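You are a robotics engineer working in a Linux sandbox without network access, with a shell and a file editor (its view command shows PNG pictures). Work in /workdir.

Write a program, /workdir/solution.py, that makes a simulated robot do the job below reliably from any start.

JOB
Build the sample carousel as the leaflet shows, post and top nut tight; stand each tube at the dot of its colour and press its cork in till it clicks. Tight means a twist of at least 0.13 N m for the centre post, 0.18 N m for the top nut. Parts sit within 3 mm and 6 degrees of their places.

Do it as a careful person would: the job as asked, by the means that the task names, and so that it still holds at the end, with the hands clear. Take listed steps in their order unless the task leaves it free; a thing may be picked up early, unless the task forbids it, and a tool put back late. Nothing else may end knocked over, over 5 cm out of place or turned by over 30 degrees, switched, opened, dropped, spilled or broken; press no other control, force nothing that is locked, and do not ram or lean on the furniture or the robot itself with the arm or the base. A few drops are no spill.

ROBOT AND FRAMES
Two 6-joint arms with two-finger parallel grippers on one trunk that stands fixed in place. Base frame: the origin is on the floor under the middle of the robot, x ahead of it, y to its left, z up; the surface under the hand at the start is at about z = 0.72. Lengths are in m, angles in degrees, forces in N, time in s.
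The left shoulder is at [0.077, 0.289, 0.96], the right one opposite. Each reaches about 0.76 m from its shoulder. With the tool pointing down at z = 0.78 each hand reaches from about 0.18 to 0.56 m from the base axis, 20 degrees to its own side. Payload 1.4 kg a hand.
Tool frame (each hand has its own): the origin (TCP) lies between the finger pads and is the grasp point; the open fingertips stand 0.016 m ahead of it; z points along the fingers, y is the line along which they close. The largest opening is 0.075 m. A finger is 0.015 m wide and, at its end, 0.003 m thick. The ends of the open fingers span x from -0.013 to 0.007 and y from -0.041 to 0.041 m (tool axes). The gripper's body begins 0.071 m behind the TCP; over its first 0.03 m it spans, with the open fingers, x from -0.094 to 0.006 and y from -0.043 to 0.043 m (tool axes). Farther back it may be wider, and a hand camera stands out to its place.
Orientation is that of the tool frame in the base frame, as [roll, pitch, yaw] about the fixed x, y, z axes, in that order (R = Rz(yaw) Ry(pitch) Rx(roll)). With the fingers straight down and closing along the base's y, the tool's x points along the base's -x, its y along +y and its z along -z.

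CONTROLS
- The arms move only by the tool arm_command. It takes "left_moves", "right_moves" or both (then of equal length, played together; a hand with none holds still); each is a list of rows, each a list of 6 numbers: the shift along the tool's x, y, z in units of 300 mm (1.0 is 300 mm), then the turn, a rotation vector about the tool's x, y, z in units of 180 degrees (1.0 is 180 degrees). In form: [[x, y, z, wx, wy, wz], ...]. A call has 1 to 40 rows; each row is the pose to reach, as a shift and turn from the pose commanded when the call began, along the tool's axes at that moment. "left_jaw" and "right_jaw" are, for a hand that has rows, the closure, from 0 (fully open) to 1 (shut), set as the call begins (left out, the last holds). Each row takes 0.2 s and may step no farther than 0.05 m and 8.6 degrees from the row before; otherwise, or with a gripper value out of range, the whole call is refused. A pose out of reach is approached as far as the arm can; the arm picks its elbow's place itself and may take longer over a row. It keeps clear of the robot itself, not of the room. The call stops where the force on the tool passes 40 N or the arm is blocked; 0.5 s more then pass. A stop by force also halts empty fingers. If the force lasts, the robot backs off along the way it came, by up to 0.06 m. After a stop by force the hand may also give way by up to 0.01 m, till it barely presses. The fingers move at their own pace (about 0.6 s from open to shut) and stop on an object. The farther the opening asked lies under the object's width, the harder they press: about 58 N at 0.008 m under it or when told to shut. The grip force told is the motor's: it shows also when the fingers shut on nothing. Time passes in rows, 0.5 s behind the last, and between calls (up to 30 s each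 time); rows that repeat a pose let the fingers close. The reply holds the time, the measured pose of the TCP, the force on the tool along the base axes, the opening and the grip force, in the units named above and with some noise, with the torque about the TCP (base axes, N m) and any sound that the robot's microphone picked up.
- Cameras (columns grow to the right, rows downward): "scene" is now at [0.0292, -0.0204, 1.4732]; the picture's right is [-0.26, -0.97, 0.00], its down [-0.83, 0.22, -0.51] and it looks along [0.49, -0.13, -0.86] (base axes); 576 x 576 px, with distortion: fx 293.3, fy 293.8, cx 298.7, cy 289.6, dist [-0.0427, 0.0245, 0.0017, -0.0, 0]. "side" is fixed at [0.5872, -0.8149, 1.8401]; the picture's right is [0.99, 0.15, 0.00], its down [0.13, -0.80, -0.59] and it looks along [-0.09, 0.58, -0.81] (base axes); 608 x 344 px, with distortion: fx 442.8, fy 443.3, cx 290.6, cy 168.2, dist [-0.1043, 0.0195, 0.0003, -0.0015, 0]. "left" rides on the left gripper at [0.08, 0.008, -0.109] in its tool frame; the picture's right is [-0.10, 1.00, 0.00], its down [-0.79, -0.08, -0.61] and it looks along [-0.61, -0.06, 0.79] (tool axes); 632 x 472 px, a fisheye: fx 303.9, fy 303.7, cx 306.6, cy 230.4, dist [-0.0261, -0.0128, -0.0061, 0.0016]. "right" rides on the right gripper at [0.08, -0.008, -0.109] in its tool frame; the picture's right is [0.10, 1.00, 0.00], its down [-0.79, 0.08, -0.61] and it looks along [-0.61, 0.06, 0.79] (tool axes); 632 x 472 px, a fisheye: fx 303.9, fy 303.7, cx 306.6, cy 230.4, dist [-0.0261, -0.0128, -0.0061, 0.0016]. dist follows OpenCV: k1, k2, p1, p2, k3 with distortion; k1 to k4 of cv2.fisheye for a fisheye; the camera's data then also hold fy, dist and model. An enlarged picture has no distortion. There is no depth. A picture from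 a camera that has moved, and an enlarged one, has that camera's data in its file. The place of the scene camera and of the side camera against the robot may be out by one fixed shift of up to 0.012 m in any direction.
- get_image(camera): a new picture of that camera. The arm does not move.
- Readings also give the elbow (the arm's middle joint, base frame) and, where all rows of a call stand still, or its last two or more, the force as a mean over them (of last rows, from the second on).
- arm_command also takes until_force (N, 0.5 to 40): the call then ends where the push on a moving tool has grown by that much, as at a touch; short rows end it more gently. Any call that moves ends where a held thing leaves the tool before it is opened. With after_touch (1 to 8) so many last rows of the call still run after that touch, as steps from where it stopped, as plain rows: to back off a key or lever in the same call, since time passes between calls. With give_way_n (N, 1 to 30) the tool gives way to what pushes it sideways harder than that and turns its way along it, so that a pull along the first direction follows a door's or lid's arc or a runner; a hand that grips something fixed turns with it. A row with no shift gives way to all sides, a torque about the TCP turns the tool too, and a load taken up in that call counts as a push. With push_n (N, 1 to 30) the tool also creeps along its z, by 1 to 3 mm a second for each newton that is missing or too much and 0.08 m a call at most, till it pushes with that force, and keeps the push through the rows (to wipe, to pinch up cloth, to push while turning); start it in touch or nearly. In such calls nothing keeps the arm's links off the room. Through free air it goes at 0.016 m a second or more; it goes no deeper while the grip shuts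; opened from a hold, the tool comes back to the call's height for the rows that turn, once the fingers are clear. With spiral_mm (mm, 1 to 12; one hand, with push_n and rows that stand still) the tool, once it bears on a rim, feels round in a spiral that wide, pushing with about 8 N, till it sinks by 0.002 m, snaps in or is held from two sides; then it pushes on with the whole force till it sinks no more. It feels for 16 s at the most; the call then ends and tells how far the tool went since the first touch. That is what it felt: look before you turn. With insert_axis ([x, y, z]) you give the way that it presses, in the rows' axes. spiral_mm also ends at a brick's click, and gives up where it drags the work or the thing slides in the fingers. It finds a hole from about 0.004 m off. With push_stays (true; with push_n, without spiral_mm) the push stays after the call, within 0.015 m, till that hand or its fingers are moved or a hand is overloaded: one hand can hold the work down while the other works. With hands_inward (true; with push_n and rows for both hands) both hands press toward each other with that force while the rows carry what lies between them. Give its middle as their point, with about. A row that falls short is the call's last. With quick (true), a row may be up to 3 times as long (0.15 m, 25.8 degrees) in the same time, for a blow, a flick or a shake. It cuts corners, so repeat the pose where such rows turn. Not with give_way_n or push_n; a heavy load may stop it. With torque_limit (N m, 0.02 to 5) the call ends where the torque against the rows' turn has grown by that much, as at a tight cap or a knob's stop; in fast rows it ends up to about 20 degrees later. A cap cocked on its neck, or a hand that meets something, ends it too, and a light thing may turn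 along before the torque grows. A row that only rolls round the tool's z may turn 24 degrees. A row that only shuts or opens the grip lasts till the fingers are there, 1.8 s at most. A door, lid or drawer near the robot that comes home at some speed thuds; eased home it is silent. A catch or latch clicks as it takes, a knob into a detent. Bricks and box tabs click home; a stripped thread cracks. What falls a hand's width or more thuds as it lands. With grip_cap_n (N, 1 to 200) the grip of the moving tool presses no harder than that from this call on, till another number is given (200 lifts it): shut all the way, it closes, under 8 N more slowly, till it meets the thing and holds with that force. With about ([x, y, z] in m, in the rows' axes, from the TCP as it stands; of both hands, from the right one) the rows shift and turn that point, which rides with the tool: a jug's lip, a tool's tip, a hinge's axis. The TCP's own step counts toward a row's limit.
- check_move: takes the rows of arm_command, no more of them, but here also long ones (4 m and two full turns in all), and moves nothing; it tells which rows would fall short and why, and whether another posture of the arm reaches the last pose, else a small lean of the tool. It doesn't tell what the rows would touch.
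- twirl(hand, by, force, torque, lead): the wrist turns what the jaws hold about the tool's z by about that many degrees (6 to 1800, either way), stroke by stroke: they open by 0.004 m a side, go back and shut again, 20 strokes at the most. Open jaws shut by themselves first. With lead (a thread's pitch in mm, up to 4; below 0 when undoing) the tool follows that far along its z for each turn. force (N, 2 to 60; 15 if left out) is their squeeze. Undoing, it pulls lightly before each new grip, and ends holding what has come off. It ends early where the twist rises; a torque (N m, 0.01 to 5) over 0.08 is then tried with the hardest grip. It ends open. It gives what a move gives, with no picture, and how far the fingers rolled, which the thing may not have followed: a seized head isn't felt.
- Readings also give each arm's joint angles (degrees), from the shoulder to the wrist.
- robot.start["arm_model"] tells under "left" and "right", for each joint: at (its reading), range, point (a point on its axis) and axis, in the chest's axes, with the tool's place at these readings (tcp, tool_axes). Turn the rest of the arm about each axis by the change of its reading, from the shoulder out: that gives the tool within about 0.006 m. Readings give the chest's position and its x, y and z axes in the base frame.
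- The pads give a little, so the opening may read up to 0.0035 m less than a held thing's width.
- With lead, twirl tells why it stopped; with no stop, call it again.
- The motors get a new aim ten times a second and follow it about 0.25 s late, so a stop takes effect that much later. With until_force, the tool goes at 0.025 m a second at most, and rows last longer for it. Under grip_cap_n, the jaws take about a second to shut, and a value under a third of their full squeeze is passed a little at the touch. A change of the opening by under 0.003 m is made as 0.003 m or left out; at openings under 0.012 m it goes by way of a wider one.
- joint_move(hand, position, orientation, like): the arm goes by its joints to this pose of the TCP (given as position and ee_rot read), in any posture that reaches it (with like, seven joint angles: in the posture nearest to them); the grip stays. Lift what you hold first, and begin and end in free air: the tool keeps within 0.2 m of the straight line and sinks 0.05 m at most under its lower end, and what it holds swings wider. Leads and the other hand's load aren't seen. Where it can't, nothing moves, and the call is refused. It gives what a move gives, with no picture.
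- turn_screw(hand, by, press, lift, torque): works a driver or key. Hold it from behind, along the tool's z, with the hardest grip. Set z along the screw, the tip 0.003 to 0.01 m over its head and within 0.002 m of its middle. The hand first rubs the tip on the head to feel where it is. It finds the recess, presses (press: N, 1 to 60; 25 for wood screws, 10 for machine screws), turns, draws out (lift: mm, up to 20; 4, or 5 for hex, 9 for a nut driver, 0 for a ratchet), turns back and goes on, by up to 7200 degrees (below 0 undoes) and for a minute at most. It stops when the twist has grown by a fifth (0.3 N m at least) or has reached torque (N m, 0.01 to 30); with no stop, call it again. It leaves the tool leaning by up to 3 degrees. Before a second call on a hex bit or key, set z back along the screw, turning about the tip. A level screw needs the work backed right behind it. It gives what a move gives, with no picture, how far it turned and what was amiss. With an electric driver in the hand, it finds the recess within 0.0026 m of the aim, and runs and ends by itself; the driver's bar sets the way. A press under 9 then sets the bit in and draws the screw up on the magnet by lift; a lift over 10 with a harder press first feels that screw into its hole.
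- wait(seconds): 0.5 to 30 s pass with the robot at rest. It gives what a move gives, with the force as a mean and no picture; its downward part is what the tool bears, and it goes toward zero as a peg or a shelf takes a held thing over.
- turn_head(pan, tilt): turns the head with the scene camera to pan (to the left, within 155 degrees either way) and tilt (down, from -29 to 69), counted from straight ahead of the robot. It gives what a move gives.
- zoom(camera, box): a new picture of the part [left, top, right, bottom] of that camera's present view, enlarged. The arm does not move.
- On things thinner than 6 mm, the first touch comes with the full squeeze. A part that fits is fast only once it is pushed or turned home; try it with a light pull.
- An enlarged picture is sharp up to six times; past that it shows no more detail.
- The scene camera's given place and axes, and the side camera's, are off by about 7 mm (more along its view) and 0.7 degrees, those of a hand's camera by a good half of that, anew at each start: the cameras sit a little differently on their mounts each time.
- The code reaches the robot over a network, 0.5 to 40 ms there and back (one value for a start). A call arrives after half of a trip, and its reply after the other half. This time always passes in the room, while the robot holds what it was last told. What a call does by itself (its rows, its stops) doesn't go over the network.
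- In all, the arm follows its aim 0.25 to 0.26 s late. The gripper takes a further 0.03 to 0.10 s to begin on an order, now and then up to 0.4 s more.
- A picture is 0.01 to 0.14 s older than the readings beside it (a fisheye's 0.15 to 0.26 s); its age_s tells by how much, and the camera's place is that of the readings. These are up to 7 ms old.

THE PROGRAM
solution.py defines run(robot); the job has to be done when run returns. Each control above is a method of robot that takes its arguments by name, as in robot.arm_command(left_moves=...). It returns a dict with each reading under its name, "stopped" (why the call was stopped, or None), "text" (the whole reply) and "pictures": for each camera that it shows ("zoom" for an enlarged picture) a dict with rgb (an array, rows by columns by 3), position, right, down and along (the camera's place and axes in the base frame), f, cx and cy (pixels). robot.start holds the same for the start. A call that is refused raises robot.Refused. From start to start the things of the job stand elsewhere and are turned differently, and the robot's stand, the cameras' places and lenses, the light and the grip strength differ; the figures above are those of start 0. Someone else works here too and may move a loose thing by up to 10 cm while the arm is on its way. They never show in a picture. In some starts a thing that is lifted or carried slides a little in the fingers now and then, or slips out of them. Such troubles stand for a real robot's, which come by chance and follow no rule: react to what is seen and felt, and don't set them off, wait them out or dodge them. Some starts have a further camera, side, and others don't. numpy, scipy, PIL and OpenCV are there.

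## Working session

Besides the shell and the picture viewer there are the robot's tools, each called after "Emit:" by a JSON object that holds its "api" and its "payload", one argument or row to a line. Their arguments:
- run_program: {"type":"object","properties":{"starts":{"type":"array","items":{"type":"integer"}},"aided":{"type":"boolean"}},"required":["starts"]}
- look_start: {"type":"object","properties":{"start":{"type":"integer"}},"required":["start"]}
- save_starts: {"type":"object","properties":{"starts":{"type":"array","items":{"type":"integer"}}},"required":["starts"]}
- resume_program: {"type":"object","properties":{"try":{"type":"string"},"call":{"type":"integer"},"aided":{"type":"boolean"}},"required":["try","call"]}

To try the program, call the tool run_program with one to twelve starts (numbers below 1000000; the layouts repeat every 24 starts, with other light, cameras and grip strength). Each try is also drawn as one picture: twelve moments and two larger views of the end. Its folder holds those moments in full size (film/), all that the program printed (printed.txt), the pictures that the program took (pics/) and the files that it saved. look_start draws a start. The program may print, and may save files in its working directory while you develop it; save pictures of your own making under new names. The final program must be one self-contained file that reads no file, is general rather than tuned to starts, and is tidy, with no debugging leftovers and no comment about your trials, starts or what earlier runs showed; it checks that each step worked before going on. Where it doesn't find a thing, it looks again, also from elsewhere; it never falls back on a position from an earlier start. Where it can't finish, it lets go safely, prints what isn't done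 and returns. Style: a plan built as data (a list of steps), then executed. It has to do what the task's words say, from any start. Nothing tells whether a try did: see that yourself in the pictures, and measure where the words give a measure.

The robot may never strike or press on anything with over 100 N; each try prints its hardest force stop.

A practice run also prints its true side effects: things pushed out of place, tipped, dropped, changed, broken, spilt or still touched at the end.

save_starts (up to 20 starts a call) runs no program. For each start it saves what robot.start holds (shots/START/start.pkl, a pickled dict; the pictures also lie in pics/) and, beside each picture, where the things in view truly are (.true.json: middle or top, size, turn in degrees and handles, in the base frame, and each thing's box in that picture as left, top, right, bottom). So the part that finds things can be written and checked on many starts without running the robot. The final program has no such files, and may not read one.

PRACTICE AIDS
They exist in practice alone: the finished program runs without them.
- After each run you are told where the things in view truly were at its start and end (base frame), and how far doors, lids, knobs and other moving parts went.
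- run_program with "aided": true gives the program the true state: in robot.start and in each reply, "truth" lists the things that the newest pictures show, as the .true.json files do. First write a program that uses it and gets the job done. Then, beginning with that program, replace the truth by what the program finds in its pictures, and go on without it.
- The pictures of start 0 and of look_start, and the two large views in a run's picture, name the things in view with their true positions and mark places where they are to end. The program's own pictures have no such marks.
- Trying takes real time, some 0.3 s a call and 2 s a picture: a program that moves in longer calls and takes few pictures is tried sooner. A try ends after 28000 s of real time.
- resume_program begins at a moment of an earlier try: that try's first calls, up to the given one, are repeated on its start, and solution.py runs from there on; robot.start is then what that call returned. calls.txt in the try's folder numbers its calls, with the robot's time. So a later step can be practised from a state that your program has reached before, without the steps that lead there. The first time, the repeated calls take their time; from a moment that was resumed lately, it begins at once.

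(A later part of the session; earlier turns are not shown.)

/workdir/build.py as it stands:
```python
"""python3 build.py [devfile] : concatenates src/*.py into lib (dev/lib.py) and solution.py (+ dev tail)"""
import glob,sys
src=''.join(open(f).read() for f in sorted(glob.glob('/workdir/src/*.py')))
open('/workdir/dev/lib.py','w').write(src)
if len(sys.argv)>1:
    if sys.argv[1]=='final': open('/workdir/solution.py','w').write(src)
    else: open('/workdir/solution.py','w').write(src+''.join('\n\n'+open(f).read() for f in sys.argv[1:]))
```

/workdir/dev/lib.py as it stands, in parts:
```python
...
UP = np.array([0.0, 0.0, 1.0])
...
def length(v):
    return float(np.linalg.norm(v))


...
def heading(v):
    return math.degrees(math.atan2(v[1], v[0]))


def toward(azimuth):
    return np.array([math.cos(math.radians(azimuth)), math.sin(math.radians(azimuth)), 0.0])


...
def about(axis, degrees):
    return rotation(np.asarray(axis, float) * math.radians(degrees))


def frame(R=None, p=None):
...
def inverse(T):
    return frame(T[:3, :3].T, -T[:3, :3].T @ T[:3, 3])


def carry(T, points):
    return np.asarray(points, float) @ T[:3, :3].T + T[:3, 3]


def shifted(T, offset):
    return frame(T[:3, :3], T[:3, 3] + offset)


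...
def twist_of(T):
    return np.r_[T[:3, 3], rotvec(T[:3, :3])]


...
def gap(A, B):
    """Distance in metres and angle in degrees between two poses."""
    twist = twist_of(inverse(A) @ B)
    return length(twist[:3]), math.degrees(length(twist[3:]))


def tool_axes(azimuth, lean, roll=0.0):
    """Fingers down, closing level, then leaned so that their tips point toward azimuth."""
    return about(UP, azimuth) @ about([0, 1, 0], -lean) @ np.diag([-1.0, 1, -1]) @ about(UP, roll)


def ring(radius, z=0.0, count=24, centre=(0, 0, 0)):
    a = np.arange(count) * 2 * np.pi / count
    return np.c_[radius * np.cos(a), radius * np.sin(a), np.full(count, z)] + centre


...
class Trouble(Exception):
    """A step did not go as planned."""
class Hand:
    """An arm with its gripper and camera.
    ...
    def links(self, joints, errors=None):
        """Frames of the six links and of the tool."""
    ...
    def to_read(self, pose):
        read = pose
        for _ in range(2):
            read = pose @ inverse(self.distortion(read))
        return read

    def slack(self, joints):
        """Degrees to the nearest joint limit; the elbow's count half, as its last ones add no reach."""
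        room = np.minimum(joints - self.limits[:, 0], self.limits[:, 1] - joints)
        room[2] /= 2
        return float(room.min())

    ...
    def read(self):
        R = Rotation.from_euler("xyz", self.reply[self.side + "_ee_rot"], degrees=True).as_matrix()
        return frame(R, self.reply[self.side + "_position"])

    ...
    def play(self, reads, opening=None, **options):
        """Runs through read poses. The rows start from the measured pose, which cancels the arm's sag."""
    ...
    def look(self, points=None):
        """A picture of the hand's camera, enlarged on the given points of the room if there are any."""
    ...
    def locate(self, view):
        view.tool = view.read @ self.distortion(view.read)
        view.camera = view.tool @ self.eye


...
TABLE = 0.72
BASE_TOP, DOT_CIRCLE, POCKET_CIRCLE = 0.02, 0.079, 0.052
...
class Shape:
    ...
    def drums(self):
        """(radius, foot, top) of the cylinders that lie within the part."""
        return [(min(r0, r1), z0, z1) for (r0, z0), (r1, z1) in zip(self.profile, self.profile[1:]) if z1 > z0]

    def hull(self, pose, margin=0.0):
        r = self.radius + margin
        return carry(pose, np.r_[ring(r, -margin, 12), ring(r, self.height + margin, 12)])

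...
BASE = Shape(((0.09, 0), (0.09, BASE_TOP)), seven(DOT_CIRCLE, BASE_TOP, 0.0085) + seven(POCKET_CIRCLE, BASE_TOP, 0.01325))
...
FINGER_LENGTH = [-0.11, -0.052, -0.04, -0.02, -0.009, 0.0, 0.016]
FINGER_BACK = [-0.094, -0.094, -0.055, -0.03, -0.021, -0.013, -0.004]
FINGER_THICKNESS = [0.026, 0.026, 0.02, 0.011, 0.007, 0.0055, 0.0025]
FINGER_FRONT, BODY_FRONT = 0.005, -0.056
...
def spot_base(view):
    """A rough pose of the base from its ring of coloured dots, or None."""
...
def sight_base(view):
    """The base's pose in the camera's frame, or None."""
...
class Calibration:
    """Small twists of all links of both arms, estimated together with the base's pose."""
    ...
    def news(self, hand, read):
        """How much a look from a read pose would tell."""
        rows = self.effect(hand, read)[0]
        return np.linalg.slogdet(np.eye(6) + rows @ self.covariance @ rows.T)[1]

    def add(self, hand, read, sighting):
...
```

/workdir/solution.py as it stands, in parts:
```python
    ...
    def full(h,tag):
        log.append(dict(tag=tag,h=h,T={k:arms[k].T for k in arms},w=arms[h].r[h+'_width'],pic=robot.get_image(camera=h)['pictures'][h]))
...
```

```bash
cd /workdir; cat > src/40_world.py <<'E'


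# ---------------------------------------------------------------------------
# What stands where, and ways for the hands that touch none of it
# ---------------------------------------------------------------------------

SHOULDER_PLATE = np.array([[-0.11, -0.45, 0.77], [0.15, 0.45, 0.87]])
HEADROOM = 1.02


@dataclass(eq=False)
class Thing:
    name: str
    shape: Shape
    pose: np.ndarray
    placed: bool = False

    @property
    def place(self):
        return self.pose[:3, 3]

    @property
    def upright(self):
        return self.pose[2, 2] > 0.9

    def balls(self, pose):
        """Spheres (x, y, z, radius) that stand for the part when it is carried or lies."""
        radius, height = self.shape.radius, self.shape.height
        if radius > height:
            return np.c_[carry(pose, ring(radius - 0.003, 0.003, 20)), np.full(20, 0.003)]
        heights = np.linspace(radius, max(radius, height - radius), 5)
        return np.c_[carry(pose, heights[:, None] * UP), np.full(5, radius)]

    def posts(self):
        """Upright cylinders (x, y, radius, top) that enclose the part where it is."""
        if self.upright:
            return [(*self.place[:2], radius, self.place[2] + top) for radius, _, top in self.shape.drums()]
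        return [(x, y, radius + 0.001, z + radius) for x, y, z, radius in self.balls(self.pose)]


def gripper_balls(opening):
    """Spheres (x, y, z, radius) in the tool's frame that stand for fingers, body, wrist and camera."""
    balls = [(x, y, -0.085, 0.02) for x in (-0.012, -0.044, -0.076) for y in (-0.028, 0, 0.028)]
    balls += [(-0.044, 0, -0.125, 0.038), (0.087, 0, -0.116, 0.02), (0.055, 0, -0.118, 0.01), (0.03, 0, -0.118, 0.01)]
    for z in (0.0145, 0.007, -0.001, -0.011, -0.024, -0.04, -0.06):
        radius = np.interp(z, FINGER_LENGTH, FINGER_THICKNESS) / 2
        for x in np.linspace(FINGER_FRONT - radius, np.interp(z, FINGER_LENGTH, FINGER_BACK) + radius, 4):
            balls += [(x, side * (opening / 2 + radius), z, radius) for side in (-1, 1)]
    return np.array(balls)


def arm_balls(hand, joints):
    elbow, wrist, side, roll = (T[:3, 3] for T in hand.links(joints, hand.errors)[2:6])
    return np.c_[np.r_[np.linspace(elbow, wrist, 5), [side, roll]], np.full(7, 0.042)]


def route(hand, A, B):
    """Poses from A to B, swinging round the shoulder, eased at both ends; without A."""
    def coordinates(T):
        bearing = hand.bearing(T[:3, 3])
        R = about(UP, -bearing) @ T[:3, :3] @ tool_axes(0, 0)
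        return np.r_[bearing, length((T[:3, 3] - hand.root)[:2]), T[2, 3],
                     Rotation.from_matrix(R).as_euler("ZYX", degrees=True)]

    def between(share):
        bearing, radius, z, *angles = a + share * (b - a)
        R = about(UP, bearing) @ Rotation.from_euler("ZYX", angles, degrees=True).as_matrix() @ tool_axes(0, 0)
        return frame(R, np.r_[(hand.root + radius * toward(bearing))[:2], z])

    a, b = coordinates(A), coordinates(B)
    coarse = [between(share) for share in np.linspace(0, 1, 9)]
    rows = 8 * max(max(np.divide(gap(P, Q), (0.04, 7.5))) for P, Q in zip(coarse, coarse[1:]))
    pace = np.r_[0.5, np.ones(max(0, math.ceil(rows) - 1)), 0.5]
    return [between(share) for share in np.cumsum(pace) / pace.sum()]


class World:
    """The things on the table and the two hands."""

    def __init__(self, hands):
        self.hands = hands
        self.things = {}
        self.clutter = np.zeros((0, 4))
        self.bounds = np.zeros((0, 3))
        self.floor = TABLE + 0.16

    def resting(self, *ignore):
        held = [hand.load for hand in self.hands]
        return [thing for thing in self.things.values() if thing not in ignore and thing not in held]

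    def fence(self):
        """Takes the parts' outline as the limit beyond which unknown things may stand."""
        self.floor = TABLE
        rims = np.concatenate([ring(radius, 0, 12, (x, y, 0)) for thing in self.things.values()
                               for x, y, radius, _ in thing.posts()])
        normals = ring(1.0, 0, 36)
        self.bounds = np.c_[normals[:, :2], (rims @ normals.T).max(0)]

    def room(self, hand, balls, ignore=()):
        """Each sphere's distance from the table, the things on it and the robot's plate."""
        centres, radii = balls[:, :3], balls[:, 3]
        posts = np.array([post for thing in self.resting(*ignore) for post in thing.posts()] + list(self.clutter))
        distances = [centres[:, 2] - self.floor,
                     np.linalg.norm(centres - centres.clip(*SHOULDER_PLATE), axis=1) - 0.005]
        if len(posts):
            aside = np.linalg.norm(centres[:, None, :2] - posts[:, :2], axis=2) - posts[:, 2]
            above = centres[:, 2:] - posts[:, 3]
            distances.append((np.hypot(aside.clip(0), above.clip(0)) + np.maximum(aside, above).clip(None, 0)).min(1))
        behind = self.bounds[self.bounds[:, 2] - self.bounds[:, :2] @ hand.root[:2] > 0.15]
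        if len(behind):
            leeway = np.interp(centres[:, 2], [TABLE + 0.03, TABLE + 0.06], [0.025, 0.05])
            inside = (behind[:, 2] - centres[:, :2] @ behind[:, :2].T).min(1) + leeway
            distances.append(np.maximum(inside, centres[:, 2] - HEADROOM))
        return np.min(distances, axis=0) - radii

    def clearance(self, hand, poses, opening, ignore=(), with_load=False):
        """The least room that the arm has at any of the poses; negative if one is out of reach."""
        gripper, balls = gripper_balls(opening), []
        for pose in poses:
            joints = hand.joints(hand.to_read(pose))
            if hand.slack(joints) < 1:
                return -1.0
            balls += [np.c_[carry(pose, gripper[:, :3]), gripper[:, 3]], arm_balls(hand, joints)]
            if with_load and hand.load:
                balls.append(hand.load.balls(pose @ hand.load_pose))
        balls = np.concatenate(balls)
        other = self.other(hand)
        gripper = gripper_balls(other.opening)
        others = np.r_[np.c_[carry(other.pose, gripper[:, :3]), gripper[:, 3]], arm_balls(other, other.joints(other.read))]
        apart = np.linalg.norm(balls[:, None, :3] - others[:, :3], axis=2) - balls[:, 3:] - others[:, 3]
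        return float(min(self.room(hand, balls, ignore).min(), apart.min() - 0.02))

    def other(self, hand):
        return self.hands[self.hands[0] is hand]

    def way(self, hand, goal, opening):
        """The lowest of several ways to the goal that is about as clear as its ends, or None."""
        start = hand.pose
        ends = self.clearance(hand, [start, goal], opening, with_load=True)
        best, best_room = None, min(0.002, ends - 0.002)
        heights = np.arange(min(start[2, 3], goal[2, 3]), max(start[2, 3], goal[2, 3], 0.96) + 0.03, 0.03)
        for height, pull in itertools.chain(itertools.product(heights, [0.0]), itertools.product(heights, [0.05])):
            lifted = [shifted(T, max(0.0, height - T[2, 3]) * UP - pull * toward(hand.bearing(T[:3, 3])))
                      for T in (start, goal)]
            stops = [start] + lifted + [goal]
            poses = [T for A, B in zip(stops, stops[1:]) if max(gap(A, B)) > 1e-4 for T in route(hand, A, B)] or [goal]
            room = self.clearance(hand, poses, opening, with_load=True)
            if room > best_room and room > -1:
                best, best_room = poses, room
                if room > min(0.015, ends - 0.001):
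                    break
        return best

    def travel(self, hand, goal, opening=None):
        poses = self.way(hand, goal, hand.opening if opening is None else opening)
        if poses is None:
            raise Trouble(f"no free way for the {hand.side} hand")
        stopped = hand.play([hand.to_read(pose) for pose in poses + [goal]], opening)
        if stopped:
            raise Trouble(f"the {hand.side} hand was stopped on its way: {stopped}")

    def park(self, hand):
        goal = frame(tool_axes(0, 0), [0.22, hand.sign * 0.33, 0.98])
        if gap(hand.pose, goal)[0] > 0.03:
            self.travel(hand, goal)


def viewpoint(hand, target, axes, distance, off_axis=12.0):
    """The tool's pose from which its camera sees the target at a distance, off_axis degrees from the fingers' way."""
    sight = axes @ about([0, 1, 0], -off_axis) @ UP
    return frame(axes, target - distance * sight - axes @ hand.eye[:3, 3])
E
cat > dev/collect.py <<'E'
import pickle, time, sys, traceback
sys.path.insert(0,'/workdir/dev')
from devtools import *
def run(robot):
    t0=time.time(); log=dict(start={k:v for k,v in robot.start.items()},views=[])
    hands=[Hand(robot,s) for s in ('left','right')]; W=World(hands)
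    def keep(v,tag): log['views'].append((tag,v)); return v
    try:
        base=next(p for p in (spot_base(h.lens) for h in hands[::-1]) if p is not None)
        cal=Calibration(hands,base)
        for h in hands:
            h.play(route(h,h.read,frame(tool_axes(0,0),[0.22,h.sign*0.33,0.98])))
        for h in hands:
            for n in range(8):
                c=cal.base[:3,3]+BASE_TOP*UP; cands=[]
                for turn,lean,roll,d in itertools.product(range(-60,61,30),(0,15,30,45),(-50,0,50),(0.3,0.38)):
                    T=viewpoint(h,c,tool_axes(h.bearing(c)+turn,lean,roll),d,14)
                    if length(T[:2,3])<length(c[:2])-0.03 and T[2,3]>0.92 and h.slack(h.joints(h.to_read(T)))>6:
                        cands.append((cal.news(h,h.to_read(T)),T))
                cands.sort(key=lambda x:-x[0])
                T=next(T for _,T in cands if W.clearance(h,[T],0.075)>0.01 and W.way(h,T,0.075))
                W.travel(h,T)
                v=keep(h.look(BASE.hull(cal.base,0.02 if n<2 else 0.005)),'cal')
                s=sight_base(v)
                if s is None: print('no base',h.side,n); continue
                pred=twist_of(inverse(cal.base)@v.camera@s)
                m=cal.add(h,v.read,s)
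                print(h.side,n,len(cands),T[:3,3].round(2),'pred',(pred*np.repeat([1e3,57.3],3)).round(1),'miss',round(max(m),1),file=LOG)
            for x,y,z,az,lean in ((0.30,0.33,1.0,0,5),(0.38,0.33,1.05,-10,30),(0.45,0.2,1.06,0,20),(0.40,0.08,1.05,10,30),(0.32,0.1,1.0,0,5)):
                T=frame(tool_axes(az*h.sign,lean),[x,y*h.sign,z])
                W.travel(h,T); keep(h.look(),'survey')
            keep(h.look(carry(h.pose,[[0,.05,.016],[0,-.05,.016]])),'tips')
            W.park(h)
        log['cal']=cal.state; log['base']=cal.base; log['errors']=[h.errors for h in hands]; log['sight']=[(a.side,b,c) for a,b,c in cal.sightings]
        for _,v in log['views']: hands[v.source=='right'].locate(v)
        print('base',cal.base[:3,3].round(4),round(heading(cal.base[:3,0]),1),'miss',round(max(m),1),'t',hands[1].reply['time_s'],round(time.time()-t0))
    except Exception: traceback.print_exc()
    dump(log,'log.pkl')
E
cat > dev/devtools.py <<'E'
import pickle, sys, os, cv2, numpy as np, json, glob
np.set_printoptions(precision=4,suppress=True,linewidth=160)
class _Log:
    def write(s,t):
        with open('dev.log','a') as f: f.write(t)
    def flush(s): pass
LOG=_Log()
class _P(pickle.Pickler):
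    def persistent_id(s,o):
        if isinstance(o,np.ndarray) and o.dtype==np.uint8 and o.ndim==3: return ('png',cv2.imencode('.png',o)[1].tobytes())
        if type(o).__name__ in ('View','Thing','Shape','Plan'): return ('obj',type(o).__name__,id(o),dict(o.__dict__))
        return None
def dump(o,path):
    with open(path,'wb') as f: _P(f).dump(o)
def load(path,ns=None):
    if ns is None:
        import lib; ns=lib.__dict__
    memo={}
    class U(pickle.Unpickler):
        def persistent_load(s,p):
            if p[0]=='png': return cv2.imdecode(np.frombuffer(p[1],np.uint8),1)
            if p[2] not in memo:
                o=object.__new__(ns[p[1]]); o.__dict__.update(p[3]); memo[p[2]]=o
            return memo[p[2]]
    with open(path,'rb') as f: return U(f).load()
def true_things(s):
    th={}
    for f in glob.glob(f'/workdir/shots/{s%24}/pics/*.true.json'):
        for t in json.load(open(f))['things']: th[(t['name'],tuple(t['centre']))]=t
    return list(th.values())
E
python3 build.py dev/collect.py
cat > dev/fake.py <<'E'
"""dry run: perfect arm, no pictures"""
import pickle,numpy as np
from scipy.spatial.transform import Rotation as Rot
class Fake:
    class Refused(Exception): pass
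    def __init__(s,n):
        s.start=pickle.load(open(f'/workdir/shots/{n}/start.pkl','rb')); s.r=dict(s.start); s.rows=0
    def arm_command(s,**k):
        for h in ('left','right'):
            rows=k.get(h+'_moves')
            if not rows: continue
            rows=np.array(rows); assert len(rows)<=40; s.rows+=len(rows)
            pr=np.zeros(6)
            for r in rows:
                d=np.linalg.norm(r[:3]-pr[:3])*.3; a=np.degrees((Rot.from_rotvec(pr[3:]*np.pi).inv()*Rot.from_rotvec(r[3:]*np.pi)).magnitude()); pr=r
                assert d<=.05 and a<=8.6,(d,a)
            R=Rot.from_euler('xyz',s.r[h+'_ee_rot'],degrees=True)
            s.r=dict(s.r); s.r[h+'_position']=list(np.array(s.r[h+'_position'])+R.apply(rows[-1,:3]*.3)); s.r[h+'_ee_rot']=list((R*Rot.from_rotvec(rows[-1,3:]*np.pi)).as_euler('xyz',degrees=True))
            if h+'_jaw' in k: s.r[h+'_width']=.075*(1-k[h+'_jaw'])
        s.r['stopped']=None
        return s.r
E
cd dev; cat > t11.py <<'E'
from lib import *
from fake import Fake
import time
for s in (0,2,5,13,16):
    robot=Fake(s); t=time.time()
    hands=[Hand(robot,s) for s in ('left','right')]; W=World(hands)
    base=next(p for p in (spot_base(h.lens) for h in hands[::-1]) if p is not None)
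    cal=Calibration(hands,base); B=cal.base
    for h in hands: h.play(route(h,h.read,frame(tool_axes(0,0),[0.22,h.sign*0.33,0.98])))
    for h in hands:
        for n in range(8):
            c=cal.base[:3,3]+BASE_TOP*UP; cands=[]
            for turn,lean,roll,d in itertools.product(range(-60,61,30),(0,15,30,45),(-50,0,50),(0.3,0.38)):
                T=viewpoint(h,c,tool_axes(h.bearing(c)+turn,lean,roll),d,14)
                if length(T[:2,3])<length(c[:2])-0.03 and T[2,3]>0.92 and h.slack(h.joints(h.to_read(T)))>6:
                    cands.append((cal.news(h,h.to_read(T)),T))
            cands.sort(key=lambda x:-x[0])
            T=next(T for _,T in cands if W.clearance(h,[T],0.075)>0.01 and W.way(h,T,0.075))
            W.travel(h,T); cal.add(h,h.read,inverse(h.read@h.mount)@B)
            if s==0: print(len(cands),T[:3,3].round(2),h.joints(h.read).round())
        for x,y,z,az,lean in ((0.30,0.33,1.0,0,5),(0.38,0.33,1.05,-10,30),(0.45,0.2,1.06,0,20),(0.40,0.08,1.05,10,30),(0.32,0.1,1.0,0,5)):
            T=frame(tool_axes(az*h.sign,lean),[x,y*h.sign,z]); W.travel(h,T)
        W.park(h)
    print(s,len(cands),robot.rows,time.time()-t)
E
python3 t11.py
```

```text
12 [ 0.34 -0.07  0.96] [ 61.  34.  69.  56. 111.  -8.]
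12 [0.44 0.02 0.96] [ 34.  23.  85.  48.  71. -87.]
12 [ 0.35 -0.09  0.96] [ 56.  27.  78.  51. 109.  87.]
12 [0.43 0.01 0.96] [31. 34. 67. 56. 70. 10.]
12 [ 0.38 -0.01  0.96] [ 49.  18.  93.  39.  92. -46.]
12 [ 0.35 -0.09  0.96] [ 56.  27.  78.  51. 109.  87.]
12 [0.43 0.01 0.96] [31. 34. 67. 56. 70. 10.]
12 [ 0.34 -0.07  0.96] [ 61.  34.  69.  56. 111.  -8.]
22 [ 0.42 -0.16  0.99] [16. 25. 72. 71. 81. 12.]
22 [ 0.39 -0.23  0.96] [  9.  -4. 117.  45.  69. -91.]
22 [ 0.37 -0.03  0.96] [ 48.  29.  73.  74. 120.  83.]
22 [ 0.35 -0.15  0.96] [ 20.  -9. 120.  38.  88.  46.]
22 [ 0.33 -0.1   0.96] [ 47.   6. 106.  49. 114.  -1.]
22 [ 0.39 -0.23  0.96] [  9.  -4. 117.  45.  69. -91.]
22 [ 0.36 -0.03  0.96] [ 50.  35.  66.  77. 120.  36.]
22 [ 0.35 -0.09  0.96] [ 39.  -1. 113.  47. 111.  91.]
0 22 330 2.412511110305786
2 16 358 2.4247708320617676
5 22 326 2.2956764698028564
13 21 375 2.439166307449341
16 16 363 2.4907822608947754
```

```bash
cd /workdir; sed -i 's/range(-60,61,30),(0,15,30,45),(-50,0,50),(0.3,0.38)/range(-60,61,20),range(0,51,10),(-50,0,50),(0.27,0.32,0.38)/; s/T\[2,3\]>0.92/T[2,3]>0.91/' dev/collect.py dev/t11.py; python3 build.py dev/collect.py; cd dev; python3 t11.py
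```

```text
59 [ 0.38 -0.11  0.92] [ 56.  48.  52.  60. 113.  47.]
59 [0.4  0.05 0.93] [ 34.   8. 116.  20.  71. -74.]
59 [0.45 0.05 0.94] [21. 34. 76. 50. 55. -7.]
59 [ 0.32 -0.06  0.94] [ 56.  10. 111.  23. 109.  75.]
59 [ 0.38 -0.07  0.98] [ 54.  48.  37.  77. 100. -23.]
59 [ 0.41 -0.11  0.93] [ 49.  54.  37.  74. 104.  92.]
59 [ 0.3  -0.1   0.93] [ 70.  36.  75.  50. 126.   9.]
59 [0.45 0.06 0.93] [ 23.  28.  85.  46.  56. -55.]
82 [ 0.45 -0.1   0.94] [26. 39. 60. 73. 97. 42.]
82 [ 0.35 -0.24  0.93] [  7. -21. 141.  26.  67. -80.]
82 [ 0.31 -0.11  0.94] [ 42. -18. 137.  28. 113.  81.]
82 [ 0.33 -0.01  0.93] [ 59.  37.  71.  75. 130.  46.]
82 [ 0.35 -0.22  0.94] [ -1. -11. 131.  29.  63.  13.]
82 [ 0.42 -0.14  0.99] [ 29.  26.  70.  75.  91. -46.]
82 [ 0.3  -0.13  0.93] [ 52. -10. 132.  29. 119.  -9.]
82 [ 0.44 -0.09  0.99] [26. 29. 64. 80. 97. 92.]
0 82 363 4.059602975845337
2 66 368 4.096864461898804
5 87 359 4.16861367225647
13 70 372 3.530547857284546
16 62 356 3.319946050643921
```

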